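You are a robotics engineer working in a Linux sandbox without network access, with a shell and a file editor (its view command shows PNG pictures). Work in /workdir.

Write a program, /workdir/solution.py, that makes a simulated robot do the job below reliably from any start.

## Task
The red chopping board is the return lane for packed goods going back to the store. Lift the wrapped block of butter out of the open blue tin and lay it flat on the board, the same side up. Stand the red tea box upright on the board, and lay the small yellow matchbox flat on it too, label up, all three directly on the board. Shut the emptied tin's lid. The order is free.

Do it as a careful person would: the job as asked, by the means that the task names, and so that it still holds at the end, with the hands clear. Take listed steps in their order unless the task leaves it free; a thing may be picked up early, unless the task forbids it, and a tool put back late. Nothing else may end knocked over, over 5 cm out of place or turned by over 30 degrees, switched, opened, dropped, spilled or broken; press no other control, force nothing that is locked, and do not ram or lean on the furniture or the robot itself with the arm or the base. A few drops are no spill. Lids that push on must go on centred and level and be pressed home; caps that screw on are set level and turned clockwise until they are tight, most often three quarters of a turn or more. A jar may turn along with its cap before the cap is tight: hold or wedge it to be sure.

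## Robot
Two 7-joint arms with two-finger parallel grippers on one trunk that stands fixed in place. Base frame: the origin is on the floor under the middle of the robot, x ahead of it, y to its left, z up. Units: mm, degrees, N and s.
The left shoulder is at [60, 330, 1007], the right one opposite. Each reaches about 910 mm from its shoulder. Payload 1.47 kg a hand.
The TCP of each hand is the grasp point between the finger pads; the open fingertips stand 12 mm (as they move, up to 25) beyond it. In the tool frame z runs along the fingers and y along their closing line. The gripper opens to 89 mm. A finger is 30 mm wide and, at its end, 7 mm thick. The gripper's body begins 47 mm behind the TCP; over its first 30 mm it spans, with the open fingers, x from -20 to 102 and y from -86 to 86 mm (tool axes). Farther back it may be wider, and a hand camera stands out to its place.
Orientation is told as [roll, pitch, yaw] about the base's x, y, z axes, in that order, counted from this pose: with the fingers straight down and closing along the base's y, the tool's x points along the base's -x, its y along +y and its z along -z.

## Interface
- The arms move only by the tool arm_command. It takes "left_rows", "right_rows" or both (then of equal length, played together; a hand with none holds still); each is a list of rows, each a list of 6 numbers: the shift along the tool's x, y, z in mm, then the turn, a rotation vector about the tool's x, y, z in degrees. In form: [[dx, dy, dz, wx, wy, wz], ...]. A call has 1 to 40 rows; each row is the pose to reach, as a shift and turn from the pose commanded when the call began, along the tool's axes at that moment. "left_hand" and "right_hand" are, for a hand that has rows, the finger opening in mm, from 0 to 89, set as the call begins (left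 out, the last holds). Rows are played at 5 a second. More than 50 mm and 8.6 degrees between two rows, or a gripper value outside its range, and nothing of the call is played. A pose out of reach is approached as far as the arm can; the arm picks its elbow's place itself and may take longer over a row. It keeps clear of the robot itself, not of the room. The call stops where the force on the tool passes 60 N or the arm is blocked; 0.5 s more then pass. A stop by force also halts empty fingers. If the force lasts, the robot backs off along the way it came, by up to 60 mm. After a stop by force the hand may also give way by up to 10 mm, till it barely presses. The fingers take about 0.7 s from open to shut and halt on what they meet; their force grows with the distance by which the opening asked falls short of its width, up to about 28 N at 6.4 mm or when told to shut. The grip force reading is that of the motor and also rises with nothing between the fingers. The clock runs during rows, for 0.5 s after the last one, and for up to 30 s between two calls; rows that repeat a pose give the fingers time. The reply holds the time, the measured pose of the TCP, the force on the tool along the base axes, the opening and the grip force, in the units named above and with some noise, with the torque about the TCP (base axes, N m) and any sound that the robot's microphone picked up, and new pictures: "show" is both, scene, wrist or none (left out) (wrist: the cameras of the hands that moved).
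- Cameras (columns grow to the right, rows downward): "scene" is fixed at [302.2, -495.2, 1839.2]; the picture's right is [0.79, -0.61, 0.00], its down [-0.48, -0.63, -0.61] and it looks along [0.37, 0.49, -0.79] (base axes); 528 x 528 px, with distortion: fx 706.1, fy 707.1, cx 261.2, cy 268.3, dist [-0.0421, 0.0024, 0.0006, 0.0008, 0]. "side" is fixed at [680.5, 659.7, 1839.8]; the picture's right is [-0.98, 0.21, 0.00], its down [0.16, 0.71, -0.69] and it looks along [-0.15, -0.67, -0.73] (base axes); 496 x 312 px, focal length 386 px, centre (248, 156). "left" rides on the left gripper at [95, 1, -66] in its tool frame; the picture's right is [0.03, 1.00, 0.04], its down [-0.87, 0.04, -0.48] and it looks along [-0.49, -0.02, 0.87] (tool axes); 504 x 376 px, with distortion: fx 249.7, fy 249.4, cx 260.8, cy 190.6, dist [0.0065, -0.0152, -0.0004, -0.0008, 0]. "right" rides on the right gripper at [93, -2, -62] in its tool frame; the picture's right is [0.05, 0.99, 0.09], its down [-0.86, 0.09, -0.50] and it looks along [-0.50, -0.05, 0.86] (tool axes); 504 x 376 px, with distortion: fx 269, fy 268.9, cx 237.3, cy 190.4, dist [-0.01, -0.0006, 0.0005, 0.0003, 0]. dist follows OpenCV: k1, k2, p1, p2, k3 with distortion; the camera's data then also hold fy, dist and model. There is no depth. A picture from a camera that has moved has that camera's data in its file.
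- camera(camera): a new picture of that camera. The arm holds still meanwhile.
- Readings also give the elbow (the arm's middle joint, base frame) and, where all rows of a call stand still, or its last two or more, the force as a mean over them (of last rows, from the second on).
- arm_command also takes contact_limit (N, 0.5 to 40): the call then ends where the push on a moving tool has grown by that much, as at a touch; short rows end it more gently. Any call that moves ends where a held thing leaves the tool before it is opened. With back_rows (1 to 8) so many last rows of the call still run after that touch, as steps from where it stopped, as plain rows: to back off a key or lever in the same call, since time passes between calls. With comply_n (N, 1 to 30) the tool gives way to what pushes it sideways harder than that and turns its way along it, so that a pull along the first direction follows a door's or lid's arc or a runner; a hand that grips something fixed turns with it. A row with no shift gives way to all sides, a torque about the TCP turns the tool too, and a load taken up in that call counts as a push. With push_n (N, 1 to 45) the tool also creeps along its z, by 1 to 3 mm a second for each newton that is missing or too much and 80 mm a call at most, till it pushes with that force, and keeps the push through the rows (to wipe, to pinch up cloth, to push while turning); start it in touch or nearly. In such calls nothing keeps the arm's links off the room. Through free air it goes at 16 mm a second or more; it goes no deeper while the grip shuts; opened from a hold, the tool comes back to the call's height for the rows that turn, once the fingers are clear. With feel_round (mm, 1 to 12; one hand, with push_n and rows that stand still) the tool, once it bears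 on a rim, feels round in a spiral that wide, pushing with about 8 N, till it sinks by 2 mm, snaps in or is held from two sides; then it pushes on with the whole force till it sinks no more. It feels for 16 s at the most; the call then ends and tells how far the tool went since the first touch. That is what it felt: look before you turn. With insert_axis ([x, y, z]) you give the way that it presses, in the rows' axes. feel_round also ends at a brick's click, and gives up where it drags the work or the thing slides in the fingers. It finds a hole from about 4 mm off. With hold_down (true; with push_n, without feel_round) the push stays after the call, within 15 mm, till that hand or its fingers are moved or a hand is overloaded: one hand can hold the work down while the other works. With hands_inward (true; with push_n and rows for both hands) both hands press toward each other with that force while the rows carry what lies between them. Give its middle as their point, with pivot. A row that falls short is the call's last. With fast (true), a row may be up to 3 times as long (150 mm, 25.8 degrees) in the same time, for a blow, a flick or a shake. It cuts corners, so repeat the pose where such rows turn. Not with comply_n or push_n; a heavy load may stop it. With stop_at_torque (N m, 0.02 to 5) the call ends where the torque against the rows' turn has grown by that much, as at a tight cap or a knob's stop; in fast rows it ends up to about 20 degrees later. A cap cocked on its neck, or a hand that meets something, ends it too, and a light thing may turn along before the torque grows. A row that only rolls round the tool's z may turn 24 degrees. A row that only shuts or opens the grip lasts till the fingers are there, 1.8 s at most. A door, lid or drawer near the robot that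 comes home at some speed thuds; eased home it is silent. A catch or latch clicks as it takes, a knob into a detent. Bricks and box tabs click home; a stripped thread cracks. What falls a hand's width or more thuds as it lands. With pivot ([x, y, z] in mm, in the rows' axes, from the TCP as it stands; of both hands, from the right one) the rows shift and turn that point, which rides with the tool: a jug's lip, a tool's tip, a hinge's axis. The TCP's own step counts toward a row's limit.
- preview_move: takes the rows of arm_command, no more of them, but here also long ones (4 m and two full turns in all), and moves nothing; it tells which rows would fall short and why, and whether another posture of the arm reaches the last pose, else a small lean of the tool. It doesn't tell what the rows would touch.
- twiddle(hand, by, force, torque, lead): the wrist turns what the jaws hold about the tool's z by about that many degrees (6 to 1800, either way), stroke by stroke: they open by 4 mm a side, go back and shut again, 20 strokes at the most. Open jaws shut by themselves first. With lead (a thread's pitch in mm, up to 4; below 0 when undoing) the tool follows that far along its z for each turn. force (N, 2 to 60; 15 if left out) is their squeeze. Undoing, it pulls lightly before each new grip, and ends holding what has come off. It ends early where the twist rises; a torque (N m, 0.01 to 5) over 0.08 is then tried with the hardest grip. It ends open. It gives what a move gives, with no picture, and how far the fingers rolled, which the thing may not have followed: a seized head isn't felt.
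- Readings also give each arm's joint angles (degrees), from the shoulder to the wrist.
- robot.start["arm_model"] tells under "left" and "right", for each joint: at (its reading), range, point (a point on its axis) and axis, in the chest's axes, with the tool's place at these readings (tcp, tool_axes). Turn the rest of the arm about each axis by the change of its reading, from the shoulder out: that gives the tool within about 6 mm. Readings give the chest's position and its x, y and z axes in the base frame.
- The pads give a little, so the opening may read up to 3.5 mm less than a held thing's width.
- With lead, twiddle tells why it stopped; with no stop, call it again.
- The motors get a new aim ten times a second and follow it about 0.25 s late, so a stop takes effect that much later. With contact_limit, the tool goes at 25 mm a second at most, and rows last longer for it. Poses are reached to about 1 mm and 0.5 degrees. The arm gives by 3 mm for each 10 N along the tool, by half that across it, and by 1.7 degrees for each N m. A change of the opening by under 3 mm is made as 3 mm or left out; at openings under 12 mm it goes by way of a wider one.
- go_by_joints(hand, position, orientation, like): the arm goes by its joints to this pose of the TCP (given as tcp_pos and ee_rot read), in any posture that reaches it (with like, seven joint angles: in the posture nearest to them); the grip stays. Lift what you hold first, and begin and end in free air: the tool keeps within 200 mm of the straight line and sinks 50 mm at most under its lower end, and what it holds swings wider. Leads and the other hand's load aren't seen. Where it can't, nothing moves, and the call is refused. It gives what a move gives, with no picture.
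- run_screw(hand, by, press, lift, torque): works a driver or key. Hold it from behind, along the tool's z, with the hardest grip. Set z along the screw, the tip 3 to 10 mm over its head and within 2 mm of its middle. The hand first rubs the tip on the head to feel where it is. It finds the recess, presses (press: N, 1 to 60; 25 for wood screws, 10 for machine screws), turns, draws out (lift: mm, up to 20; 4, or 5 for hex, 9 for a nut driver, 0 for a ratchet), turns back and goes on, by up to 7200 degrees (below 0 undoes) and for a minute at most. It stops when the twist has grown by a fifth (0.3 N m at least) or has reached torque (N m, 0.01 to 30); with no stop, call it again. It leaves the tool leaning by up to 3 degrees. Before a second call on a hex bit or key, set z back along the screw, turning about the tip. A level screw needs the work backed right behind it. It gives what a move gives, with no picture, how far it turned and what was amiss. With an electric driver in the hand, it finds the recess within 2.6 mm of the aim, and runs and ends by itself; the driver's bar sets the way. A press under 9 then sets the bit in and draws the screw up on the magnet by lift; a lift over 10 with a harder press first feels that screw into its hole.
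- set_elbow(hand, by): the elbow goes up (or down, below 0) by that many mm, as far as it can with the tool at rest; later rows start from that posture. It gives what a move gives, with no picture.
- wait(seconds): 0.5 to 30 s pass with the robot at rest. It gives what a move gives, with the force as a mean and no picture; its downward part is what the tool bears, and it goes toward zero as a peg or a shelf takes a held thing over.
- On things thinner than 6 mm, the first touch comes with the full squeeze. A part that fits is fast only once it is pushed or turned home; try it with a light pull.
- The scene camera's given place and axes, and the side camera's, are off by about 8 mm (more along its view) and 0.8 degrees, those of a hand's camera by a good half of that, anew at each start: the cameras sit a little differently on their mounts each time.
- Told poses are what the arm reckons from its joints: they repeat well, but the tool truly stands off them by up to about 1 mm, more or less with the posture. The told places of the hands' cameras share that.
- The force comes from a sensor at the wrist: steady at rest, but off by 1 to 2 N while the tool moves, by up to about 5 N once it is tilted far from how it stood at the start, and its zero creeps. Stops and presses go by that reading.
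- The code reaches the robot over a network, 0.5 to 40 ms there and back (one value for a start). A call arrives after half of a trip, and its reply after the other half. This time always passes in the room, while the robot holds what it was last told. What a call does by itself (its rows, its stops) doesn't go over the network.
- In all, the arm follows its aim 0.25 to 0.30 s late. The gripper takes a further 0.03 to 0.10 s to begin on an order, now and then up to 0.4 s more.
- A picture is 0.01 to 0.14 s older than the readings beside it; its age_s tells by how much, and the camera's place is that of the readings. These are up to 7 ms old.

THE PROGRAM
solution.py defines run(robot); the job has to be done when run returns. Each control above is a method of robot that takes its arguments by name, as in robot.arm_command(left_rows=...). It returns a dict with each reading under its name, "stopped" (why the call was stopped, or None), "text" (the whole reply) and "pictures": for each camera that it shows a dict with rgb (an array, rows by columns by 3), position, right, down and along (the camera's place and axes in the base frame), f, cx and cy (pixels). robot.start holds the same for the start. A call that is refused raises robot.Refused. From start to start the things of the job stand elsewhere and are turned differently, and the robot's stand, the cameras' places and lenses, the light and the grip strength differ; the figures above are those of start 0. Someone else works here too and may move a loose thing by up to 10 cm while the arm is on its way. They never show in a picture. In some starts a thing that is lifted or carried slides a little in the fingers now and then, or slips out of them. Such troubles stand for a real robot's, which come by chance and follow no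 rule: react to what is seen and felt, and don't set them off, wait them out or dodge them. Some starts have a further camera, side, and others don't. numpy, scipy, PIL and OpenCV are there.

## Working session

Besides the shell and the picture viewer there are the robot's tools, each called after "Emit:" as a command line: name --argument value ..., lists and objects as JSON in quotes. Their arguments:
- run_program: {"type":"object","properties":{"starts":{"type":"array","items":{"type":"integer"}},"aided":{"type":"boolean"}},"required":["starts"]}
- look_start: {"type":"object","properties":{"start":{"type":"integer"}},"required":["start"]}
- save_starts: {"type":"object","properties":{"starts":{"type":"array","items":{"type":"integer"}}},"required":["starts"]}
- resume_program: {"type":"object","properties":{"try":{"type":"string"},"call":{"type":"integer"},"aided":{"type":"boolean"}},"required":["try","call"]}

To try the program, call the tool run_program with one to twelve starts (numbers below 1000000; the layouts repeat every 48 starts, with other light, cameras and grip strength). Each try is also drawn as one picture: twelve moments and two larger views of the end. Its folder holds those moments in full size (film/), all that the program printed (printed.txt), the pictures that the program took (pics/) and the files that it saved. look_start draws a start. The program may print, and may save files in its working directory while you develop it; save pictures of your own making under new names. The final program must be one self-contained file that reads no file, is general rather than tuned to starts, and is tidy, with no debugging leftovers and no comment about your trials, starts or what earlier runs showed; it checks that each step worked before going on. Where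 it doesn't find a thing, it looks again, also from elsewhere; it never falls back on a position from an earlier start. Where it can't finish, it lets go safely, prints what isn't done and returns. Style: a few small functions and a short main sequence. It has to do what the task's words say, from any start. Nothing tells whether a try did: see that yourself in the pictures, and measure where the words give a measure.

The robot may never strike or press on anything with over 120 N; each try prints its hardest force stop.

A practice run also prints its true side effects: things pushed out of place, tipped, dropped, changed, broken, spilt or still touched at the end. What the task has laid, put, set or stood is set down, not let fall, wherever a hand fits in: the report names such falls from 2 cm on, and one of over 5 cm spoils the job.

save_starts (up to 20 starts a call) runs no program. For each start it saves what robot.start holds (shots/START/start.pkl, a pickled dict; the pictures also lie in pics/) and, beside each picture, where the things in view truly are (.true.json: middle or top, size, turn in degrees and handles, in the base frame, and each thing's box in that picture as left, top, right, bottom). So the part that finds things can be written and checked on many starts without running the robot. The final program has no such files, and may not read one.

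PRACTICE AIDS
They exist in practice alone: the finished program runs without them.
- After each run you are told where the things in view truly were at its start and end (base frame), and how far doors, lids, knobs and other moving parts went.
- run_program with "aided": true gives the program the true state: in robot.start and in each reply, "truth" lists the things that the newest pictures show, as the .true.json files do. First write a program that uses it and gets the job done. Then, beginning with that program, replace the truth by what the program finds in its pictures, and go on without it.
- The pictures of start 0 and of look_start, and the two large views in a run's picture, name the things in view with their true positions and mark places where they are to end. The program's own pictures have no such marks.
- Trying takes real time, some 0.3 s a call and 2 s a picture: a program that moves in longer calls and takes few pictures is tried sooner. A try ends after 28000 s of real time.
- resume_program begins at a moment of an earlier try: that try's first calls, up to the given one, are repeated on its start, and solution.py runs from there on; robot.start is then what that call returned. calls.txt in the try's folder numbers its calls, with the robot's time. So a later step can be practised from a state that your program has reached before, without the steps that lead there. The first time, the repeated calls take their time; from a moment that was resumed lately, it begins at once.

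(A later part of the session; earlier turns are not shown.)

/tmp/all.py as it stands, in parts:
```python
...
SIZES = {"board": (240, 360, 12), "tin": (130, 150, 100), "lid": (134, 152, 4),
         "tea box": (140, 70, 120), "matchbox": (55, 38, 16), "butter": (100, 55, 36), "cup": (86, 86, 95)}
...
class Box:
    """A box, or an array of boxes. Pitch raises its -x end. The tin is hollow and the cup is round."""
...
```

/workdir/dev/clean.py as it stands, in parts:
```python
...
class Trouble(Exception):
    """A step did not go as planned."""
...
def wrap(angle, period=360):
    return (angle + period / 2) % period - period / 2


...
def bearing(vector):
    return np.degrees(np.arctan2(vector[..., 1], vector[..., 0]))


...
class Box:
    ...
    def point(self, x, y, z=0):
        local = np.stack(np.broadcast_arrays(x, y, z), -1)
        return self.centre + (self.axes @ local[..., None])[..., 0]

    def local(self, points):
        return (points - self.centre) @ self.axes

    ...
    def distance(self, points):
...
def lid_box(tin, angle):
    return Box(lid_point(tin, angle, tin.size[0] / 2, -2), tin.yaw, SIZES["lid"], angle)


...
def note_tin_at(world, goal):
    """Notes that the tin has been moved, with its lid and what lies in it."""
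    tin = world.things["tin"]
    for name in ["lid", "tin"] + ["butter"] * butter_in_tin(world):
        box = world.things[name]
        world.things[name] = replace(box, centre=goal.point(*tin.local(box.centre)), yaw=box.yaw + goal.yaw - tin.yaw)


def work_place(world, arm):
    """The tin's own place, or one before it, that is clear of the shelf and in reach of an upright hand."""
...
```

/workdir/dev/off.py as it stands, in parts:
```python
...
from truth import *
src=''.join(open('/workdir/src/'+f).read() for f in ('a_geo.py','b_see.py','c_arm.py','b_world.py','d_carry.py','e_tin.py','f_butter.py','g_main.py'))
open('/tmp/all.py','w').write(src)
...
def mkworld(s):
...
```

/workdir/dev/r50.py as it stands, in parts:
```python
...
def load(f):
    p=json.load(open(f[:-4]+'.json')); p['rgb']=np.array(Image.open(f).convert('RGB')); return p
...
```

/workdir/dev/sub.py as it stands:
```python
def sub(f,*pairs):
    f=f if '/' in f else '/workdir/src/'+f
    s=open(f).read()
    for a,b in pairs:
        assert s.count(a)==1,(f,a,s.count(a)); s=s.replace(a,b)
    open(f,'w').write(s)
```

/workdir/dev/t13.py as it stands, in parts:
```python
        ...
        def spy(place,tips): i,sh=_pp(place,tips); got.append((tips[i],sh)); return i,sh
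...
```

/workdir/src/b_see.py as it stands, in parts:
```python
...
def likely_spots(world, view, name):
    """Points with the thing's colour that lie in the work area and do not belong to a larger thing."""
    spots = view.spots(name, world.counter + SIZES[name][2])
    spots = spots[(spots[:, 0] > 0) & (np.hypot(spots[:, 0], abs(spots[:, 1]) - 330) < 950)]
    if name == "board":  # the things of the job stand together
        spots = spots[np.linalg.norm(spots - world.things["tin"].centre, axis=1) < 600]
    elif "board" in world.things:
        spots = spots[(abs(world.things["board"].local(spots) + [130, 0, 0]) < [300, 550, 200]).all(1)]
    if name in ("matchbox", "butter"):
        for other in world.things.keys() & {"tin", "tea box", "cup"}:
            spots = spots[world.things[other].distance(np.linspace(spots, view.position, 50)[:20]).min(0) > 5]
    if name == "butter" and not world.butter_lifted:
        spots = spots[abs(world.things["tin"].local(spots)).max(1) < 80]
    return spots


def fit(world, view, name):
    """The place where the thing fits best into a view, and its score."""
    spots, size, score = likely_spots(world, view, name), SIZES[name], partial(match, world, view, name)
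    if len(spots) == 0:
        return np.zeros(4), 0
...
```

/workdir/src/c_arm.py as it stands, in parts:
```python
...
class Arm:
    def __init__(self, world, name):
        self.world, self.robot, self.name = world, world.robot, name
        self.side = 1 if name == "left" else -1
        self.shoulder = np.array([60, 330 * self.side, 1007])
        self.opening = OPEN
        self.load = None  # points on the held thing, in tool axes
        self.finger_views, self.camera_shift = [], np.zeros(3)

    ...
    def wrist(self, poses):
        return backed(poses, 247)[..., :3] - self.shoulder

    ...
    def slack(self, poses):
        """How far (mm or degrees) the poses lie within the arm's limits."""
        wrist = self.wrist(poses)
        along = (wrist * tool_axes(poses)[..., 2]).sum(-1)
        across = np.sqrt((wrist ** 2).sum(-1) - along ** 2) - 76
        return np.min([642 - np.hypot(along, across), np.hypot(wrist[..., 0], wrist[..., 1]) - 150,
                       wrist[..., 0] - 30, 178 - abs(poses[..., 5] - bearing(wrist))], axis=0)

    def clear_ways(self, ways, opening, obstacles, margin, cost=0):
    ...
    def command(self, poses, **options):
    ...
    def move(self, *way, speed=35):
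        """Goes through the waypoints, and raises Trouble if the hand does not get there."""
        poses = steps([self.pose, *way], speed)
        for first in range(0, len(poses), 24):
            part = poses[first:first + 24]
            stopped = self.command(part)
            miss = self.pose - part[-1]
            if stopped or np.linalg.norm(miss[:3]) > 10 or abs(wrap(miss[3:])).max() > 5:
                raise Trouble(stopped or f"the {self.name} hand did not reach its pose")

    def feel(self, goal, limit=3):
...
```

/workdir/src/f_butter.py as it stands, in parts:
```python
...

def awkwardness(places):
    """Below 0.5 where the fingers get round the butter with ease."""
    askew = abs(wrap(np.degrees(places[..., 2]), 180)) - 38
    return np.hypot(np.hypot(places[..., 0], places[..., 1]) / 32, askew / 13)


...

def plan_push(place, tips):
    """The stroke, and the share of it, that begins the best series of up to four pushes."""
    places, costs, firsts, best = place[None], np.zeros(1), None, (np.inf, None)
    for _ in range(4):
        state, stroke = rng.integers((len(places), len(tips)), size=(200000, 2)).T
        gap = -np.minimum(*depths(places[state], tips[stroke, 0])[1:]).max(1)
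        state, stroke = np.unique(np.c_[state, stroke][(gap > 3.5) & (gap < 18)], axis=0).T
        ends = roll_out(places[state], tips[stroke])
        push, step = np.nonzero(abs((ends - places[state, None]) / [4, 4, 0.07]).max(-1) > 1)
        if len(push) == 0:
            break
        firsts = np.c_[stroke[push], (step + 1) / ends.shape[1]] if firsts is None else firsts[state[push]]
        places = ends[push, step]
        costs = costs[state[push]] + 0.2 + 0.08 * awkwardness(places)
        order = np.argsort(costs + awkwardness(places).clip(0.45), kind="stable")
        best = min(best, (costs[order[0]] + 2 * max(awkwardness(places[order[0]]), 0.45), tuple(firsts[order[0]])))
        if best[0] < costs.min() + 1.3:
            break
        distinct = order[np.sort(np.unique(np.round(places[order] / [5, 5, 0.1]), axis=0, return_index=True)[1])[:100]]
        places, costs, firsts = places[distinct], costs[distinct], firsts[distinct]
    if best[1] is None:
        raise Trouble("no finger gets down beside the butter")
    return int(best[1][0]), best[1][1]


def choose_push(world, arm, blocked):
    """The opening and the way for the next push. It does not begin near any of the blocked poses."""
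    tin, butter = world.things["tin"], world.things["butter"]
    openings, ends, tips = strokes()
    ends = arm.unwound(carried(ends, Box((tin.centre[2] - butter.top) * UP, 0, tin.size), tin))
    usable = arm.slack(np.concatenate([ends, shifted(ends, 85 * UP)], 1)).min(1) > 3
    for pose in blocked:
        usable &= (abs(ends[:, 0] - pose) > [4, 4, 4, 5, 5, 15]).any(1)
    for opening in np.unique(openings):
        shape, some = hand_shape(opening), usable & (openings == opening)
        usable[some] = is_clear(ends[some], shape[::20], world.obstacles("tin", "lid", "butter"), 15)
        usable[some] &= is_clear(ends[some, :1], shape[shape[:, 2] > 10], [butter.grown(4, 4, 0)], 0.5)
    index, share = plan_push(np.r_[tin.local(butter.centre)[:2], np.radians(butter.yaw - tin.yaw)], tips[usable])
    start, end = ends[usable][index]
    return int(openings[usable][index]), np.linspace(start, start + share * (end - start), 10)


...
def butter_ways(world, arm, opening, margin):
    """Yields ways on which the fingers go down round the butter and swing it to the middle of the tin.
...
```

Emit:
resume_program --try "114_start57777" --call 132

```text
start 57777: the program ran to its end; ended at 301 s after 0 calls; force stops 0; side effects: biscuit tin was pushed out of place; butter is still touched; picture: runs/119_start57777/film.png
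truly, at the start (base frame, mm): butter middle [728.0, -135.0, 920.0], turned 0.0 degrees; chopping board middle [677.0, 252.0, 904.0], turned -7.0 degrees; tea box middle [590.0, -48.0, 958.0], turned -96.0 degrees; matchbox middle [445.0, 466.0, 906.0], turned 122.0 degrees; pantry tin lid middle [795.0, -138.0, 1066.0], turned to 85.0 degrees (shut 0.0, open 105.0)
truly, at the end (base frame, mm): butter middle [467.0, 175.0, 965.0], turned -127.0 degrees; chopping board middle [679.0, 252.0, 904.0], turned -7.0 degrees; tea box middle [664.0, 375.0, 970.0], turned -8.0 degrees; matchbox middle [631.0, 244.0, 918.0], turned 82.0 degrees; pantry tin lid middle [720.0, -156.0, 1064.0], turned to 102.4 degrees (shut 0.0, open 105.0); matchbox tray middle [631.0, 244.0, 916.0], slid to 0.0 (shut 0.0, open 38.0); mate cup middle [526.0, 533.0, 946.0], turned -146.0 degrees; pantry tin middle [640.0, -168.0, 948.0], turned -82.0 degrees; coffee cup middle [786.0, 354.0, 1393.0], turned -143.0 degrees
truly, parts that move: pantry tin lid turns from 0 (shut) to 105 (open) degrees: 85 at the start, 85 to 102.4 on the way, 102.4 at the end; matchbox tray slides from 0 (shut) to 38 (open) mm: 0 at the start, 0 to 0 on the way, 0 at the end
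time_s: 301.5
left_tcp_pos: [430.4, 350.6, 1240.2]
left_ee_rot: [0.0, 45.1, 164.9]
left_ft_force: [0.9, 0.3, -0.7]
left_mean force: [0.97, 0.25, -0.8]
left_wrist_torque: [-0.05, 0.01, -0.05]
left_grip_width: 88.8
left_gripper_force: 0.0
left_joint angles: [11.7, -49.1, -13.7, 129.7, 1.7, 54.8, -17.0]
left_elbow: [-121.0, 379.9, 1237.9]
right_tcp_pos: [467.8, 172.6, 988.2]
right_ee_rot: [-0.3, 4.2, -127.3]
right_ft_force: [-0.6, 0.4, -1.6]
right_mean force: [-0.58, 0.32, -1.58]
right_wrist_torque: [-0.06, -0.08, -0.01]
right_grip_width: 50.1
right_gripper_force: 7.7
right_joint angles: [75.2, 37.9, -38.8, 68.7, 24.3, 76.8, -14.0]
right_elbow: [145.9, -133.1, 1213.0]
chest position: [-0.1, 0.0, 1007.0]
chest axes: [[1.0, 0.0, 0.0], [0.0, 1.0, 0.0], [0.0, 0.0, 1.0]]
```

```bash
cd /workdir; python - <<'E'
import cv2,numpy as np
d='runs/114_start57777/pics/'
fs='134_right 172_right 181_left 185_left 205_left 225_left 245_left 249_left 266_left'.split()
ims=[cv2.imread(d+f+'.png') for f in fs]
for i,f in zip(ims,fs): cv2.putText(i,f,(5,25),0,0.8,(0,255,255),2)
cv2.imwrite('dev/m0.png',np.vstack([np.hstack(ims[i:i+3]) for i in (0,3,6)]))
E
```

```text
(no output)
```

View /workdir/dev/m0.png

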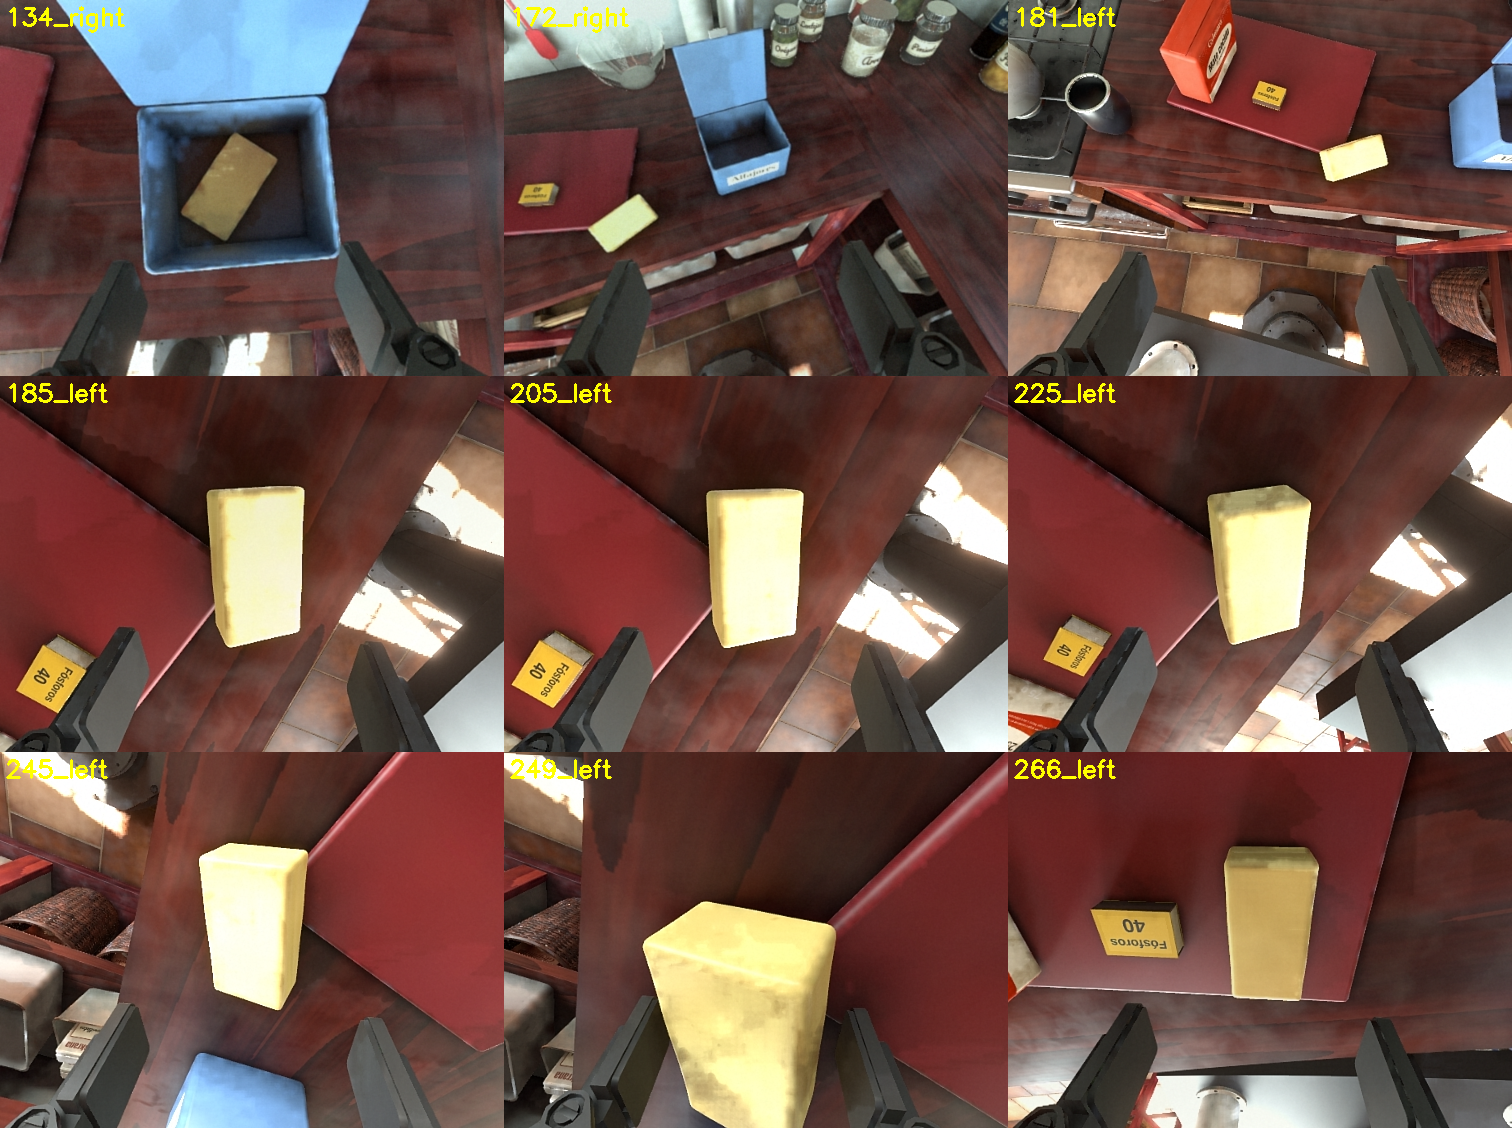

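```bash
cd /workdir; python - <<'E'
import pickle,glob,numpy as np
np.set_printoptions(precision=0,suppress=True,linewidth=200)
keys=set()
for f in sorted(glob.glob('runs/1[01]*/moves.pkl')):
    M=pickle.load(open(f,'rb'))
    if len(M)<100: continue
    o=''
    for h in ('left','right'):
        J=np.array([m[h+'_joint angles'] for n,m in M])
        if abs(J[:,0]).max()>110 or abs(J[:,2]).max()>110 or abs(J[:,4]).max()>120: o+=' %s max %s end %s'%(h,abs(J).max(0),J[-1])
    for n,m in M: keys|=set(m)
    print(f[5:-10],o) if o else print('.',end='')
print(keys)
s=pickle.load(open('shots/0/start.pkl','rb'))
print(s['arm_model']['right'])
E
```

```text
100_start156  left max [121.  60. 130. 136.  37.  93. 126.] end [ 35. -56. -25. 129. -21.  58.   1.]
100_start161  left max [174.  81. 175. 132.  65. 108. 102.] end [-174.   48.  169.  130.    6.   56.  -20.]
..100_start164  left max [175.  83. 175. 130.  68. 117. 128.] end [-137.   39.  175.  119.  -29.   60.   36.] right max [164.  76. 118. 139.  47. 114. 169.] end [ 40. -57. -26. 128. -26.  60.   4.]
....100_start169  left max [166.  66. 168. 130.  46.  88. 105.] end [-166.   49.  165.  130.   -0.   55.  -15.]
100_start170  left max [165.  78. 175. 130.  62.  89.  74.] end [-162.   50.  164.  129.   -4.   55.  -12.]
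100_start171  left max [150.  68. 113. 130.  53. 112.  86.] end [-14. -46.   0. 128.  23.  59. -34.]
101_start149  left max [175.  72. 175. 130.  53.  82.  96.] end [-165.   50.  165.  130.   -2.   55.  -14.]
101_start164  left max [175.  77. 175. 130.  56.  85.  93.] end [-166.   50.  165.  130.   -0.   54.  -16.] right max [167. 102. 170. 137.  68. 114. 139.] end [  94.   61. -155.  123.   68.   99.  -65.]
101_start172  left max [164.  77. 172. 130.  60.  86.  95.] end [-164.   50.  164.  130.   -3.   55.  -13.] right max [150.  65. 164. 136.  69. 120. 160.] end [ 42. -58. -26. 128. -28.  61.   6.]
101_start173  left max [162.  70. 165. 130.  53.  85.  76.] end [-140.   57.  154.  128.  -25.   60.    4.]
101_start174  left max [175.  76. 176. 130.  58.  86.  77.] end [-166.   50.  165.  130.   -1.   55.  -15.]
..101_start177  right max [159.  68. 117. 135.  49. 118. 166.] end [  4. -48. -10. 130.   9.  55. -23.]
101_start178  left max [165.  75. 171. 136.  57.  91.  86.] end [-165.   50.  164.  130.   -2.   55.  -14.]
.101_start192  right max [126.  78. 123. 133.  45. 120. 176.] end [ 47. -60. -28. 128. -32.  63.  10.]
101_start193  left max [118.  72. 105. 160.  54. 104. 176.] end [ 33. -54. -24. 129. -19.  58.  -0.] right max [175.  69. 167. 127.  91. 114. 154.] end [ 137.   49. -166.  127.   44.   70.  -49.]
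109_start163  right max [133.  83. 120. 158.  64. 132. 153.] end [  5. -48. -10. 129.   8.  56. -21.]
.109_start178  left max [163.  77. 170. 137.  60. 100.  83.] end [-163.   50.  164.  130.   -4.   55.  -12.]
..109_start196  left max [124.  68. 125. 130.  47.  90.  91.] end [  3. -48.  -9. 130.   9.  56. -23.]
109_start197  left max [166.  74. 170. 130.  56.  83. 104.] end [-163.   50.  164.  130.   -4.   55.  -12.]
109_start198  left max [133.  77.  99. 166.  80. 126. 158.] end [ 43. -59. -27. 128. -29.  61.   7.]
.109_start200  left max [162.  71. 175. 130.  64.  87. 102.] end [-162.   50.  163.  130.   -4.   55.  -13.] right max [173.  83. 170. 136.  53. 120. 160.] end [ 146.   48. -170.  128.   38.   66.  -45.]
109_start201  left max [166.  73. 166. 140.  54.  97.  99.] end [-166.   49.  165.  130.   -0.   55.  -15.]
109_start202  left max [165.  72. 175. 140.  52.  85.  88.] end [-165.   50.  165.  130.   -2.   55.  -14.] right max [174.  81. 175. 137.  62. 121. 153.] end [ 157.   47. -175.  128.   30.   62.  -39.]
.112_start203  left max [165.  72. 165. 144.  52.  94.  99.] end [-165.   50.  165.  130.   -2.   54.  -14.]
..112_start84  left max [165.  67. 164. 130.  45.  99. 111.] end [-165.   50.  164.  130.   -1.   55.  -15.]
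112_start85  right max [127.  73. 132. 133.  78. 123. 160.] end [  1. -48.  -8. 130.  11.  56. -24.]
112_start86  left max [175.  64. 173. 130.  41.  87.  76.] end [-131.   62.  151.  128.  -35.   64.   11.]
.112_start88  right max [171.  71. 174. 137.  95. 126. 176.] end [-162.   50.  163.  130.   -4.   55.  -12.]
..112_start91  left max [175.  72. 175. 133.  53.  95. 121.] end [-164.   50.  164.  130.   -2.   55.  -14.]
115_start279284  left max [165.  68. 173. 130.  48.  83.  78.] end [-165.   50.  165.  130.   -1.   55.  -14.]
...{'right_ee_rot', 'stopped in row 4 (right hand)', 'left_joint angles', 'stopped in row 15 (left hand)', 'right_tcp_pos', 'stopped in row 18 (right hand)', 'stopped in row 14 (left hand)', 'right_joint angles', 'left_gripper_force', 'left_tcp_pos', 'stopped in row 15 (right hand)', 'stopped in row 8 (left hand)', 'stopped in row 10 (right hand)', 'stopped in row 6 (right hand)', 'right hand out of reach, approached as far as the arm can', 'stopped in row 9 (right hand)', 'stopped in row 2 (left hand)', 'chest axes', 'stopped in row 14 (right hand)', 'left_wrist_torque', 'right_elbow', 'right_mean force', 'stopped in row 10 (left hand)', 'stopped', 'stopped in row 18 (left hand)', 'stopped in row 3 (right hand)', 'stopped in row 4 (left hand)', 'stopped in row 13 (left hand)', 'stopped in row 7 (left hand)', 'stopped in row 11 (left hand)', 'right_grip_width', 'stopped in row 5 (left hand)', 'stopped in row 12 (left hand)', 'left_elbow', 'left_grip_width', "left joints allow a turn about the tool's z of", 'left_mean force', 'left_ft_force', 'left hand out of reach, approached as far as the arm can', 'right_gripper_force', "right joints allow a turn about the tool's z of", 'stopped in row 16 (left hand)', 'stopped in row 9 (left hand)', 'right_wrist_torque',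 'stopped in row 23 (left hand)', 'stopped in row 11 (right hand)', 'stopped in row 3 (left hand)', 'stopped in row 8 (right hand)', 'stopped in row 1 (right hand)', 'stopped in row 17 (right hand)', 'time_s', 'chest position', 'stopped in row 5 (right hand)', 'stopped in row 16 (right hand)', 'right_ft_force', 'stopped in row 6 (left hand)', 'stops so far', 'stopped in row 13 (right hand)', 'heard', 'left_ee_rot', 'stopped in row 7 (right hand)', 'stopped in row 19 (left hand)', 'stopped in row 17 (left hand)', 'stopped in row 2 (right hand)', 'stopped in row 12 (right hand)'}
{'at': [72.3, -28.89, -27.31, 90.32, -14.27, 114.98, -138.19], 'range': [[-175.0, 175.0], [-116.0, 118.0], [-175.0, 175.0], [-3.0, 181.0], [-175.0, 175.0], [-95.0, 178.0], [-175.0, 175.0]], 'point': [[60.0, -330.0, 0.0], [60.0, -330.0, 0.0], [16.9, -464.9, 256.5], [52.3, -433.3, 279.1], [272.2, -261.8, 492.5], [272.2, -261.8, 492.5], [329.2, -211.1, 395.7]], 'axis': [[0.0, 0.0, 1.0], [-0.9526, 0.3041, 0.0], [-0.1469, -0.4603, 0.8755], [-0.7243, 0.6529, 0.2217], [0.6745, 0.6041, 0.4245], [-0.6666, 0.7454, -0.0015], [0.0028, 0.0005, -1.0]], 'slides': [False, False, False, False, False, False, False], 'tcp': [329.6, -211.0, 245.9], 'tool_axes': [[-1.0, 0.0001, -0.0028], [0.0001, 1.0, 0.0005], [0.0028, 0.0005, -1.0]]}
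```

```bash
cd /workdir; python - <<'E'
import pickle,glob,numpy as np
np.set_printoptions(precision=0,suppress=True,linewidth=200)
N=0
for f in sorted(glob.glob('runs/1[01]*/moves.pkl')+glob.glob('runs/09*/moves.pkl')):
    M=pickle.load(open(f,'rb'))
    if len(M)<100: continue
    N+=1
    for n,m in M:
        for h in ('left','right'):
            k=h+' hand out of reach, approached as far as the arm can'
            if k in m: print(f[5:-10],n,h,np.array(m[h+'_joint angles']),str(m[k])[-130:])
print(N)
E
```

```text
090_start117 235 left [ 175.   51. -155.  122.    3.   62.   22.] row 1
090_start130 201 left [-162.   50.  163.  129.   -4.   55.  -13.] row 1
090_start131 182 right [ 16.  47.  19.  67. -27.  24.  16.] row 1
090_start144 61 right [ 20.  44.  22.  40. -49. 102.  95.] row 1
090_start144 130 right [ 20.  44.  23.  40. -50. 102.  95.] row 1
090_start144 148 right [ 19.  47.  27.  36. -54. 105.  95.] row 1
090_start144 200 right [ 11.  48.  48.  41. -68. 108.  98.] row 1
090_start144 235 right [-134.  -46.  138.   44.   -4.   92.   81.] row 1
090_start144 238 right [-163.   50.  164.  130.   -4.   55.  -12.] row 1
090_start144 246 right [-164.   50.  164.  130.   -2.   55.  -14.] row 1
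090_start144 257 right [-165.   50.  165.  130.   -2.   55.  -14.] row 1
090_start144 265 right [-161.   51.  163.  130.   -6.   56.  -11.] row 1
090_start144 274 right [-140.  -45.  152.   42.  -15.   95.   86.] row 1
090_start144 277 right [-164.   50.  164.  130.   -3.   55.  -13.] row 1
090_start144 285 right [-164.   50.  164.  130.   -2.   55.  -14.] row 1
090_start144 296 right [-165.   50.  165.  130.   -1.   55.  -14.] row 1
090_start144 304 right [-164.   50.  164.  130.   -3.   55.  -13.] row 1
090_start146 541 left [ 25. -51.   9. 121. -44. 106.  78.] row 1
090_start147 40 left [ 34.  46. -12.  57.  10.  64.  -5.] row 1
090_start148 25 left [  5.  38.  34.  62.  24.  69. -76.] row 1
090_start148 95 right [  30.   42.   10.   53.   -7.   85. -146.] row 1
090_start148 170 left [-164.   50.  164.  130.   -3.   55.  -13.] row 1
090_start149 88 right [ 42. -53.   8. 127. -33.  76.  54.] row 1
090_start149 114 right [ 44. -51.   9. 126. -35.  78.  59.] row 1
090_start151 67 right [-16. -69.  -6. 155. -25.  65.  36.] row 1
090_start151 78 right [-18. -68.  -5. 156. -24.  64.  35.] row 1
090_start151 118 right [-30. -68.   2. 156. -12.  60.  25.] row 1
096_start149 5 right [ 46. -56.   7. 132. -44.  73.  61.] row 1
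097_start152 60 left [-164.   50.  164.  130.   -3.   55.  -13.] row 1
097_start152 67 right [ 33. -54.   9. 134. -34.  55.  50.] row 1
097_start152 258 left [-165.   50.  165.  130.   -2.   55.  -14.] row 1
097_start153 25 left [  9.  32.  24.  59.  18.  96. -98.] row 1
097_start153 147 left [ 17.  45.  18.  62. -25.  47.  23.] row 1
097_start154 9 right [ 55. -51.   3. 131. -55.  78.  71.] row 1
097_start154 201 right [ 46. -53.   7. 131. -49.  74.  66.] row 1
097_start155 226 left [ 16.  47.  21.  58. -33.  51.  36.] row 1
097_start157 69 left [-166.   50.  166.  130.   -0.   55.  -15.] row 1
097_start157 183 left [-165.   50.  165.  130.   -1.   55.  -15.] row 1
097_start159 9 right [ 46. -56.   6. 135. -46.  66.  60.] row 1
097_start159 221 left [-165.   50.  165.  130.   -1.   55.  -14.] row 1
097_start160 177 right [ 56. -51.   5. 130. -49.  74.  66.] row 1
097_start160 211 left [-164.   50.  164.  130.   -2.   55.  -14.] row 1
097_start160 254 left [-165.   50.  164.  130.   -2.   55.  -14.] row 1
100_start161 173 left [-162.   50.  163.  130.   -5.   55.  -12.] row 1
100_start162 196 right [ 39.  44. -15.  63.  -2.  46.  26.] row 1
100_start164 469 left [-175.   56.  160.  117.   17.   90.  -50.] row 1
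100_start164 514 left [-174.   64.  158.  120.   14.   89.  -45.] row 1
100_start164 558 left [-172.   62.  158.  119.   14.   89.  -46.] row 1
100_start164 606 left [-165.   50.  164.  130.   -1.   55.  -15.] row 1
100_start164 618 left [-171.   61.  160.  120.   15.   87.  -45.] row 1
100_start165 9 right [ 56. -51.   2. 132. -50.  68.  64.] row 1
100_start166 140 left [23. 40. -6. 62.  0. 63. 12.] row 1
100_start168 22 left [ 48. -51.   8. 126. -22.  67.  39.] row 1
100_start169 9 right [ 38. -54.   5. 133. -46.  66.  61.] row 1
100_start169 40 left [ 15.  52.  22.  46. -17.  69.  -1.] row 1
100_start169 136 left [-140.  -44.  168.   62.   11.   45.   -5.] row 1
100_start169 192 left [-166.   49.  165.  130.   -0.   55.  -15.] row 1
100_start170 92 left [-148.  -41.  165.   65.    9.   60.    6.] row 1
100_start170 209 left [-164.   50.  164.  130.   -3.   55.  -13.] row 1
100_start170 248 left [-163.   50.  164.  130.   -3.   55.  -13.] row 1
100_start170 293 left [-165.   50.  165.  130.   -2.   55.  -14.] row 1
100_start170 374 left [-162.   50.  164.  129.   -4.   55.  -12.] row 1
100_start171 9 right [ 31. -54.   7. 135. -27.  49.  39.] row 1
100_start171 179 right [ 53. -51.   3. 130. -46.  65.  59.] row 1
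101_start149 207 left [-165.   50.  165.  130.   -2.   55.  -14.] row 1
101_start164 256 right [  93.  102. -170.  111.   65.  108.   -5.] row 1
101_start164 266 left [-166.   50.  165.  130.   -0.   54.  -16.] row 1
101_start172 9 right [ 32. -54.   8. 133. -41.  62.  58.] row 1
101_start172 42 left [-162.   50.  163.  130.   -4.   55.  -12.] row 1
101_start172 84 left [-148.  -34.  164.   76.    9.   57.    3.] row 1
101_start172 240 left [-164.   50.  164.  130.   -3.   55.  -13.] row 1
101_start173 166 left [-162.   50.  163.  129.   -4.   55.  -13.] row 1
101_start174 166 right [ 37. -54.  10. 132. -42.  70.  62.] row 1
101_start174 176 left [-164.   50.  164.  130.   -2.   55.  -14.] row 1
101_start174 303 left [-166.   50.  165.  130.   -1.   55.  -15.] row 1
101_start176 193 left [ 21. -51.  11. 128. -23.  63.  42.] row 1
101_start176 196 left [-12. -54. -10. 128.  16.  64. -33.] row 1
101_start177 9 right [ 26. -51.   8. 135. -31.  45.  44.] row 1
101_start178 226 left [-165.   50.  164.  130.   -2.   55.  -14.] row 1
101_start193 18 right [ 175.   56. -142.  115.   44.   65.  -13.] row 1
109_start174 238 right [ 16. -54.   8. 136. -28.  47.  41.] row 1
109_start178 165 left [-95. -67.  86.  69.  39.  99.  82.] row 1
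109_start178 185 left [-134.  -34.  153.   81.   13.   40.    6.] row 1
109_start178 240 left [-163.   50.  164.  130.   -4.   55.  -12.] row 1
109_start195 18 left [ 55. -51.   6. 121. -36.  89.  61.] row 1
109_start195 42 left [32. 46. -8. 55.  7. 64. -4.] row 1
109_start197 9 right [ 44. -56.   8. 133. -43.  69.  60.] row 1
109_start197 73 left [-166.   50.  165.  130.   -1.   55.  -14.] row 1
109_start197 214 left [-163.   50.  164.  130.   -4.   55.  -12.] row 1
109_start198 48 left [ -2. -62. -13. 157. -24.  77.  60.] row 1
109_start199 138 right [ 12. -59. -14. 164. -24.  47.  24.] row 1
109_start200 9 right [ 29. -54.   6. 135. -29.  50.  40.] row 1
109_start200 158 left [-162.   50.  163.  130.   -5.   55.  -12.] row 1
109_start200 197 right [ 173.   67. -154.  136.   12.   50.   15.] row 1
109_start200 207 left [-162.   50.  163.  130.   -4.   55.  -13.] row 1
109_start201 83 left [-144.  -36.  161.   79.    1.   38.   21.] row 1
109_start201 160 right [ 37.  42. -16.  66.  -5.  46.  32.] row 1
109_start201 220 left [-166.   49.  165.  130.   -0.   55.  -15.] row 1
109_start202 9 right [ 44. -54.   5. 133. -50.  70.  65.] row 1
109_start202 45 left [-162.   50.  164.  130.   -4.   55.  -12.] row 1
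109_start202 52 right [ 28. -51.   9. 131. -40.  62.  57.] row 1
109_start202 217 left [-113.  -31.  158.   74.  -19.   74.   88.] row 1
109_start202 233 left [-133.  -45.  158.   62.   14.   46.    3.] row 1
109_start202 280 right [ 174.   63. -157.  134.   -4.   52.   28.] row 1
109_start202 290 left [-165.   50.  165.  130.   -2.   55.  -14.] row 1
112_start203 161 left [-110.  -31.  153.   84.  -34.   67.   99.] row 1
112_start203 192 left [-164.   50.  164.  129.   -3.   55.  -14.] row 1
112_start203 241 left [-165.   50.  165.  130.   -2.   54.  -14.] row 1
112_start84 40 right [ 13.  47.  25.  62. -23.  44.   7.] row 1
112_start84 191 right [ 10.  44.  13.  61.  -3.  46. -12.] row 1
112_start84 248 left [-165.   50.  164.  130.   -1.   55.  -15.] row 1
112_start85 154 right [  -9.   35.   38.   60.  -27.  111. -107.] row 1
112_start86 9 right [ 44. -50.  11. 130. -47.  75.  68.] row 1
112_start87 241 right [ 39. -54.  10. 133. -31.  59.  48.] row 1
112_start87 324 left [-55. -68.  44. 104.  36.  79.  17.] row 1
112_start87 327 left [ 21. -51.   9. 125. -24.  71.  44.] row 1
112_start88 204 right [-59. -51.  -1. 129.  59.  89. -75.] row 1
112_start88 281 right [-166.   49.  165.  130.   -0.   55.  -15.] row 1
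112_start88 288 right [-162.   50.  163.  130.   -4.   55.  -12.] row 1
112_start89 16 left [ 44. -51.   8. 124. -25.  72.  44.] row 1
112_start91 9 right [ 42. -51.   7. 132. -38.  57.  52.] row 1
112_start91 225 left [-164.   50.  164.  130.   -2.   55.  -14.] row 1
115_start279284 246 left [-165.   50.  165.  130.   -1.   55.  -14.] row 1
77
```

```bash
cd /workdir/dev; cp -r ../src src_old11; cat t10.py; cat > t20.py <<'E'
from off import *
for s in range(48):
    w=mkworld(s); tin=w.things['tin']; w.tin_home=tin
    arm=min(w.arms,key=lambda arm: np.linalg.norm(tin.centre-arm.shoulder))
    p=work_place(w,arm)
    print('%d:%s%.0f'%(s,arm.name[0],wrap(bearing(p.centre-arm.shoulder)-tin.yaw)),end=' ')
E
python t20.py
```

```text
# kinematic dry runs on perturbed layouts
exec(open('/workdir/dev/off.py').read())
import traceback
def perturb(w,r):
    if os.environ.get('REAL'): return real(w,r)
    T=w.things; b=T['board']; piv=b.point(-150,-100); da=r.normal(0,4); dx=np.r_[r.normal(0,22,2),0]
    for n in T:
        if n!='counter': T[n]=replace(T[n],centre=piv+dx+rotation(0,0,da)@(T[n].centre-piv),yaw=T[n].yaw+da)
    for n,s in (('tea box',25),('matchbox',25),('tin',12)):
        for _ in range(100):
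            c=replace(T[n],centre=T[n].centre+np.r_[r.normal(0,s,2),0],yaw=T[n].yaw+(r.normal(0,4) if n=='tin' else r.uniform(-90,90)))
            if room(c,w.obstacles(n,'counter','lid','butter'))>12: T[n]=c; break
    tin=T['tin']; T['lid']=lid_box(tin,r.uniform(75,105)); T['butter']=Box(tin.point(0,0,-28),tin.yaw+r.choice([-39,39]),SIZES['butter'])
def real(w,r):
    T=w.things; n=carrying_order(w)[0]
    for _ in range(100):
        c=replace(T[n],centre=T[n].centre+r.uniform(50,100)*direction(r.uniform(0,360)),yaw=T[n].yaw+r.uniform(-25,25))
        if room(c,w.obstacles(n,'counter','lid','butter'))>8 and T['board'].local(c.centre)[0]>-310 and (room(T['matchbox'],[c])>8 or n=='matchbox'): T[n]=c; break
    tin=T['tin']; T['lid']=lid_box(tin,r.uniform(75,105)); T['butter']=Box(tin.point(0,0,-28),tin.yaw+r.choice([-39,39]),SIZES['butter'])
def go(a):
    st,seed=a; w=mkworld(st); perturb(w,np.random.default_rng(seed*100+st)); out=[]
    for step,args in [(bring_to_board,(n,)) for n in carrying_order(w)]+[(shut_lid,()),(push_tin_back,())]:
        for k in range(3):
            try: step(w,*args); break
            except Trouble as e:
                out.append('%s%s: %s'%(step.__name__[:5],args,'>'.join(f.name for f in traceback.extract_tb(e.__traceback__)[2:]))); clear_hands(w)
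        else: out=out[:-2]+['FAIL']; break
    t=w.things['tin']
    return a,out,'d%.0f'%min(np.linalg.norm((t.centre-a.shoulder)[:2]) for a in w.arms)
if __name__=='__main__':
  L=list(map(int,sys.argv[3:])) or [s for s in range(36) if s!=7]
  with mp.Pool(2) as pool:
    n=0
    for a,o,d in pool.imap(go,[(s,k) for k in range(int(sys.argv[1]),int(sys.argv[2])) for s in L]):
        n+=1
        if o: print(a,d,*o,flush=True)
    print(n,'runs')
0:r19 1:l-56 2:l-32 3:r-7 4:r21 5:r5 6:l-56 Traceback (most recent call last):
  File "/workdir/dev/t20.py", line 3, in <module>
    w=mkworld(s); tin=w.things['tin']; w.tin_home=tin
  File "/workdir/dev/off.py", line 25, in mkworld
    if spy.box(n) is not None: w.things[n]=spy.box(n)
       ~~~~~~~^^^
  File "<string>", line 25, in box
KeyError: 'pantry tin lid'
```

```bash
cd /workdir/dev; cat > t20.py <<'E'
from off import *
for s in range(48):
    try: w=mkworld(s)
    except KeyError: print(s,'?',end=' '); continue
    tin=w.things['tin']; w.tin_home=tin
    arm=min(w.arms,key=lambda arm: np.linalg.norm(tin.centre-arm.shoulder))
    p=work_place(w,arm)
    print('%d:%s%.0f'%(s,arm.name[0],wrap(bearing(p.centre-arm.shoulder)-tin.yaw)),end=' ')
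E
python t20.py; echo; grep -l "choose_push" *.py; cat t3.py
```

```text
0:r19 1:l-56 2:l-32 3:r-7 4:r21 5:r5 6:l-56 7 ? 8:r13 9:r23 10:r14 11:r23 12:r6 13:r-5 14:r17 15:r19 16:r16 17:r18 18:r31 19:r10 20:r4 21:r23 22:r4 23:r6 24:r35 25:r26 26:r-1 27:r5 28:r-5 29:r11 30:r7 31:r8 32:r20 33:r2 34:r16 35:r9 36:r-7 37:r23 38:r22 39:r14 40:r-10 41:r20 42:r35 43:r19 44:r18 45:r-8 46:r4 47:r13 
clean.py
final1.py
final2.py
t13.py
# kinematic dry run of the plans on the saved layouts
exec(open('/workdir/dev/off.py').read())
_pd=put_down; out=[]
def put_down(world,arm,name,hold,h):
    _pd(world,arm,name,hold,h); out.append('%s:%s%.0f%s'%(name[0],arm.name[0].upper(),hold[4],np.round(world.things['board'].local(world.things[name].centre)[:2]).astype(int)))
_c=FArm.command
def cmd(s,poses,**o):
    _c(s,poses,**o); wr=s.wrist(poses); s.minx=min(getattr(s,'minx',999),wr[:,0].min())
FArm.command=cmd
def go(st):
    w=mkworld(st); t0=time.time(); out.clear(); out.append('yaw %.0f'%w.things['tin'].yaw)
    try:
        tin=w.things['tin']; b=w.things['butter']; w.things['butter']=Box(tin.point(0,0,-28),tin.yaw+np.copysign(39,wrap(b.yaw-tin.yaw,180)),b.size)
        for n in ('tea box','matchbox','butter'): step=n; bring_to_board(w,n)
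        out.append('pull %.0f'%np.linalg.norm(w.things['tin'].centre-w.tin_home.centre))
        step='lid'; shut_lid(w); out.append('press %.0f'%w.pp); step='back'; push_tin_back(w); step='park'
        for a in w.arms: a.park()
    except Trouble as e: out.append('TROUBLE %s %s'%(step,e))
    return ' '.join([str(st),*out,'rows %d minx %s %.0fs'%(w.rows,[int(getattr(a,'minx',999)) for a in w.arms],time.time()-t0)])
with mp.Pool(2) as pool:
    for o in pool.imap(go,list(map(int,sys.argv[1:])) or [s for s in range(36) if s!=7]): print(o,flush=True)
```

```bash
cd /workdir/dev; cat t13.py; cat t11.py; cat sub.py; cat ends.py
```

```text
# closed-loop pushes with the real choose_push; truth = other friction + noise
exec(open('/workdir/dev/off.py').read())
M=globals(); PLAN={k:M[k] for k in('TIP_FRICTION','GYRATION','WALL_FRICTION')}
if len(sys.argv)>2: exec(open(sys.argv[2]).read())
print(len(strokes()[0]))
W={}
def go(n):
    r=np.random.default_rng(n); box=Box(0*UP,0,SIZES['tin'])
    while 1:
        p=r.uniform([-24,-24,-90],[24,24,90])
        if np.hypot(*p[:2])<24 and inset(Box(np.r_[p[:2],0],p[2],SIZES['butter']),box)>4 and abs(abs(p[2])-38)>10: break
    p[2]=np.radians(p[2]); s=[18,11,31,2,19,5][n%6]
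    if s not in W:
        w=W[s]=mkworld(s); w.tin_home=w.things['tin']; w.arm=min(w.arms,key=lambda a:np.linalg.norm(w.tin_home.centre-a.shoulder))
        for k in('tea box','matchbox'): w.things.pop(k)
        note_tin_at(w,work_place(w,w.arm)); w.things['lid']=lid_box(w.things['tin'],102)
    w=W[s]; tin=w.things['tin']; TRUE=dict(TIP_FRICTION=r.uniform(.1,.5),GYRATION=r.uniform(44,60),WALL_FRICTION=r.uniform(.25,.7)); out=[]; blocked=[]
    def put(p): w.things['butter']=Box(tin.point(p[0],p[1],-28),tin.yaw+np.degrees(p[2]),SIZES['butter'])
    for k in range(15):
        out.append('(%.0f,%.0f,%.0f)'%(p[0],p[1],wrap(np.degrees(p[2]),180))); put(p+r.normal(0,1,3)*[.7,.7,.012])
        if any(next(butter_ways(w,w.arm,o,3),None) is not None for o in(64,)): break
        M.update(PLAN); _pp=plan_push; got=[]
        def spy(place,tips): i,sh=_pp(place,tips); got.append((tips[i],sh)); return i,sh
        M['plan_push']=spy
        try: o,way=choose_push(w,w.arm,blocked)
        except Trouble: return 20,''.join(out)
        finally: M['plan_push']=_pp
        if r.random()<0.1: blocked.append(way[0]); out.append('x'); continue
        M.update(TRUE); T,sh=got[0]; p=roll_out(p[None],T[None]+r.normal(0,.7,2)@[1,1j])[0,round(sh*16)-1]
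    return k,''.join(out)
t=time.time()
with mp.Pool(2) as pool: R=pool.map(go,range(int(sys.argv[1])))
print(np.bincount([k for k,o in R]),'mean %.2f'%np.mean([k for k,o in R]),'%.0fs'%(time.time()-t)); print(*[o for k,o in R if k>7],sep='\n')
import os; os.environ.setdefault('REAL','1')
s_=open('/workdir/dev/t10.py').read().split("if __name__")[0]; exec(s_)
_pd=put_down; log=[]
def put_down(world,arm,name,hold,h):
    _pd(world,arm,name,hold,h); b=world.things['board']; t=world.things[name]
    log.append('%s:%s%.0f%s%.0f'%(name[0],arm.name[0].upper(),hold[4],np.round(b.local(t.centre)[:2]).astype(int),wrap(t.yaw-b.yaw,180)))
def go2(a):
    log.clear(); r=go(a); return r,list(log)
L=list(map(int,sys.argv[3:])) or [s for s in range(48) if s!=7]
with mp.Pool(2) as pool:
    for (a,o,d),l in pool.imap(go2,[(s,k) for k in range(int(sys.argv[1]),int(sys.argv[2])) for s in L]): print(a,*l,*o,flush=True)
def sub(f,*pairs):
    f=f if '/' in f else '/workdir/src/'+f
    s=open(f).read()
    for a,b in pairs:
        assert s.count(a)==1,(f,a,s.count(a)); s=s.replace(a,b)
    open(f,'w').write(s)
# sheet of the end views
import sys,glob,cv2,numpy as np
ims=[]
for d in sorted(sum((glob.glob(f'/workdir/runs/{a}' if '_' in a else f'/workdir/runs/{a}_*') for a in sys.argv[1:]),[])):
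    f=cv2.imread(d+'/film.png')
    if f is None: continue
    im=f[600:,120:520].copy(); cv2.putText(im,d.split('_')[-1],(5,25),0,0.8,(0,255,255),2); ims.append(im)
ims+=[0*ims[0]]*(-len(ims)%4)
cv2.imwrite('/tmp/ends.png',np.vstack([np.hstack(ims[i:i+4]) for i in range(0,len(ims),4)]))
```

```bash
cd /workdir/dev; python - <<'E'
from sub import sub
sub('b_see.py',('''    if name in ("matchbox", "butter"):
        for other in world.things.keys() & {"tin", "tea box", "cup"}:
            spots = spots[world.things[other].distance(np.linspace(spots, view.position, 50)[:20]).min(0) > 5]
    if name == "butter" and not world.butter_lifted:
        spots = spots[abs(world.things["tin"].local(spots)).max(1) < 80]
    return spots
''','''    if name == "butter" and not world.butter_lifted:
        spots = spots[abs(world.things["tin"].local(spots)).max(1) < 80]
    spots = spots[::len(spots) // 20000 + 1]
    if name in ("matchbox", "butter"):
        for other in world.things.keys() & {"tin", "tea box", "cup"}:
            sight_lines = np.linspace(spots, 0.6 * spots + 0.4 * view.position, 20)
            spots = spots[world.things[other].distance(sight_lines).min(0) > 5]
    return spots
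'''))
sub('c_arm.py',('''        self.finger_views, self''','''        self.missed = []  # poses that the arm fell short of
        self.finger_views, self'''),
('''        return np.min([642 - np.hypot(along, across), np.hypot(wrist[..., 0], wrist[..., 1]) - 150,
                       wrist[..., 0] - 30, 178 - abs(poses[..., 5] - bearing(wrist))], axis=0)
''','''        misses = [abs((poses - pose) / [4, 4, 4, 2, 2, 1]).max(-1) - 6 for pose in self.missed]
        return np.min([642 - np.hypot(along, across), np.hypot(wrist[..., 0], wrist[..., 1]) - 150,
                       wrist[..., 0] - 30, 178 - abs(poses[..., 5] - bearing(wrist)), *misses], axis=0)
'''),
('''            stopped = self.command(part)
            miss = self.pose - part[-1]
            if stopped or np.linalg.norm(miss[:3]) > 10 or abs(wrap(miss[3:])).max() > 5:
                raise Trouble(stopped or f"the {self.name} hand did not reach its pose")
''','''            if stopped := self.command(part):
                raise Trouble(stopped)
            miss = self.pose - part[-1]
            if np.linalg.norm(miss[:3]) > 10 or abs(wrap(miss[3:])).max() > 5:
                self.missed.append(part[-1])
                raise Trouble(f"the {self.name} hand did not reach its pose")
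'''))
sub('f_butter.py',('''def awkwardness(places):
    """Below 0.5 where the fingers get round the butter with ease."""
    askew = abs(wrap(np.degrees(places[..., 2]), 180)) - 38
    return np.hypot(np.hypot(places[..., 0], places[..., 1]) / 32, askew / 13)
''','''def awkwardness(places, stop):
    """Below 0.5 where the fingers get round the butter with ease. At the turn `stop` the last joint is at its end."""
    turn = wrap(np.degrees(places[..., 2]), 180)
    return np.maximum(np.hypot(np.hypot(places[..., 0], places[..., 1]) / 32, (abs(turn) - 38) / 13),
                      1 - abs(turn - stop) / 13)
'''),
('def plan_push(place, tips):','def plan_push(place, tips, stop):'),
('''        costs = costs[state[push]] + 0.2 + 0.08 * awkwardness(places)
        order = np.argsort(costs + awkwardness(places).clip(0.45), kind="stable")
        best = min(best, (costs[order[0]] + 2 * max(awkwardness(places[order[0]]), 0.45), tuple(firsts[order[0]])))
''','''        awkward = awkwardness(places, stop)
        costs = costs[state[push]] + 0.2 + 0.08 * awkward
        order = np.argsort(costs + awkward.clip(0.45), kind="stable")
        best = min(best, (costs[order[0]] + 2 * max(awkward[order[0]], 0.45), tuple(firsts[order[0]])))
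'''),
('''    index, share = plan_push(np.r_[tin.local(butter.centre)[:2], np.radians(butter.yaw - tin.yaw)], tips[usable])
''','''    place = np.r_[tin.local(butter.centre)[:2], np.radians(butter.yaw - tin.yaw)]
    index, share = plan_push(place, tips[usable], wrap(bearing(tin.centre - arm.shoulder) - tin.yaw))
'''))
sub('./t13.py',('def spy(place,tips): i,sh=_pp(place,tips)','def spy(place,tips,*a): i,sh=_pp(place,tips,*a)'),('[18,11,31,2,19,5]','[18,42,24,2,11,5]'))
E
cat > t21.py <<'E'
from off import *
for s in (42,18,11,5):
    w=mkworld(s); w.tin_home=w.things['tin']; arm=min(w.arms,key=lambda a:np.linalg.norm(w.tin_home.centre-a.shoulder))
    for k in('tea box','matchbox'): w.things.pop(k)
    note_tin_at(w,work_place(w,arm)); w.things['lid']=lid_box(w.things['tin'],102); tin=w.things['tin']
    print(s,wrap(bearing(tin.centre - arm.shoulder) - tin.yaw))
    for xy in ((0,0),(6,-8),(-6,8),(8,6),(-8,-6)):
        o=''
        for t in range(20,60,2):
            w.things['butter']=Box(tin.point(*xy,-28),tin.yaw+t,SIZES['butter'])
            way=next(butter_ways(w,arm,64,3),None)
            o+='   .' if way is None else '%4.0f'%max(abs(p[5]-bearing(arm.wrist(p))) for p in way)
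        print('%10s'%str(xy),o)
print('%10s'%'',''.join('%4d'%t for t in range(20,60,2)))
E
python t21.py
```

```text
42 34.65675655841403
    (0, 0)    .   .   . 173 175 175 175 177 177 177 173 173 171 171   .   .   .   .   .   .
   (6, -8)    .   .   .   . 175 175 177 177 177 175 176 176 172 172   .   .   .   .   .   .
   (-6, 8)    .   .   .   . 177 177 177   . 177 177 175 173 171 171   .   .   .   .   .   .
    (8, 6)    .   .   .   .   . 177 177 177 177 177 175 175 173 173   .   .   .   .   .   .
  (-8, -6)    .   .   .   .   .   .   .   . 176 175 173 171 171 168   .   .   .   .   .   .
18 29.978937492975888
    (0, 0)    .   .   . 178 178 178 176 176 174 172 168 166 166 166   .   .   .   .   .   .
   (6, -8)    .   .   .   . 178   . 177 174 175 173 171 170 167 168   .   .   .   .   .   .
   (-6, 8)    .   .   .   .   . 178 178 176 174 172 170 168 166 165   .   .   .   .   .   .
    (8, 6)    .   .   .   .   .   . 177 175 172 172 170 169 167 167   .   .   .   .   .   .
  (-8, -6)    .   .   .   .   .   . 176 174 172 170 168 166 166 164   .   .   .   .   .   .
11 22.53333622245819
    (0, 0)    .   .   . 175 173 173 171 167 167 165 161 161 159 159   .   .   .   .   .   .
   (6, -8)    .   .   .   . 175 175 173 171 168 166 164 163 159 161   .   .   .   .   .   .
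   (-6, 8)    .   .   .   . 173 173 171 169 167 165 162 160 158 158   .   .   .   .   .   .
    (8, 6)    .   .   .   .   . 171 169 167 164 164 162 162 160 160   .   .   .   .   .   .
  (-8, -6)    .   .   .   .   .   . 169 167 165 163 163 160 159 157   .   .   .   .   .   .
5 8.785552725644862
    (0, 0)    .   .   . 161 159 159 157 155 151 151 149 147 145 145   .   .   .   .   .   .
   (6, -8)    .   .   .   . 161 161 159 157 154 152 150 149 147 147   .   .   .   .   .   .
   (-6, 8)    .   .   .   . 159 159 157 155 153 151 149 148 146 144   .   .   .   .   .   .
    (8, 6)    .   .   .   .   . 156 156 153 150 150 148 148 146 146   .   .   .   .   .   .
  (-8, -6)    .   .   .   .   .   . 155 153 152 150 148 148 146 146   .   .   .   .   .   .
             20  22  24  26  28  30  32  34  36  38  40  42  44  46  48  50  52  54  56  58
```

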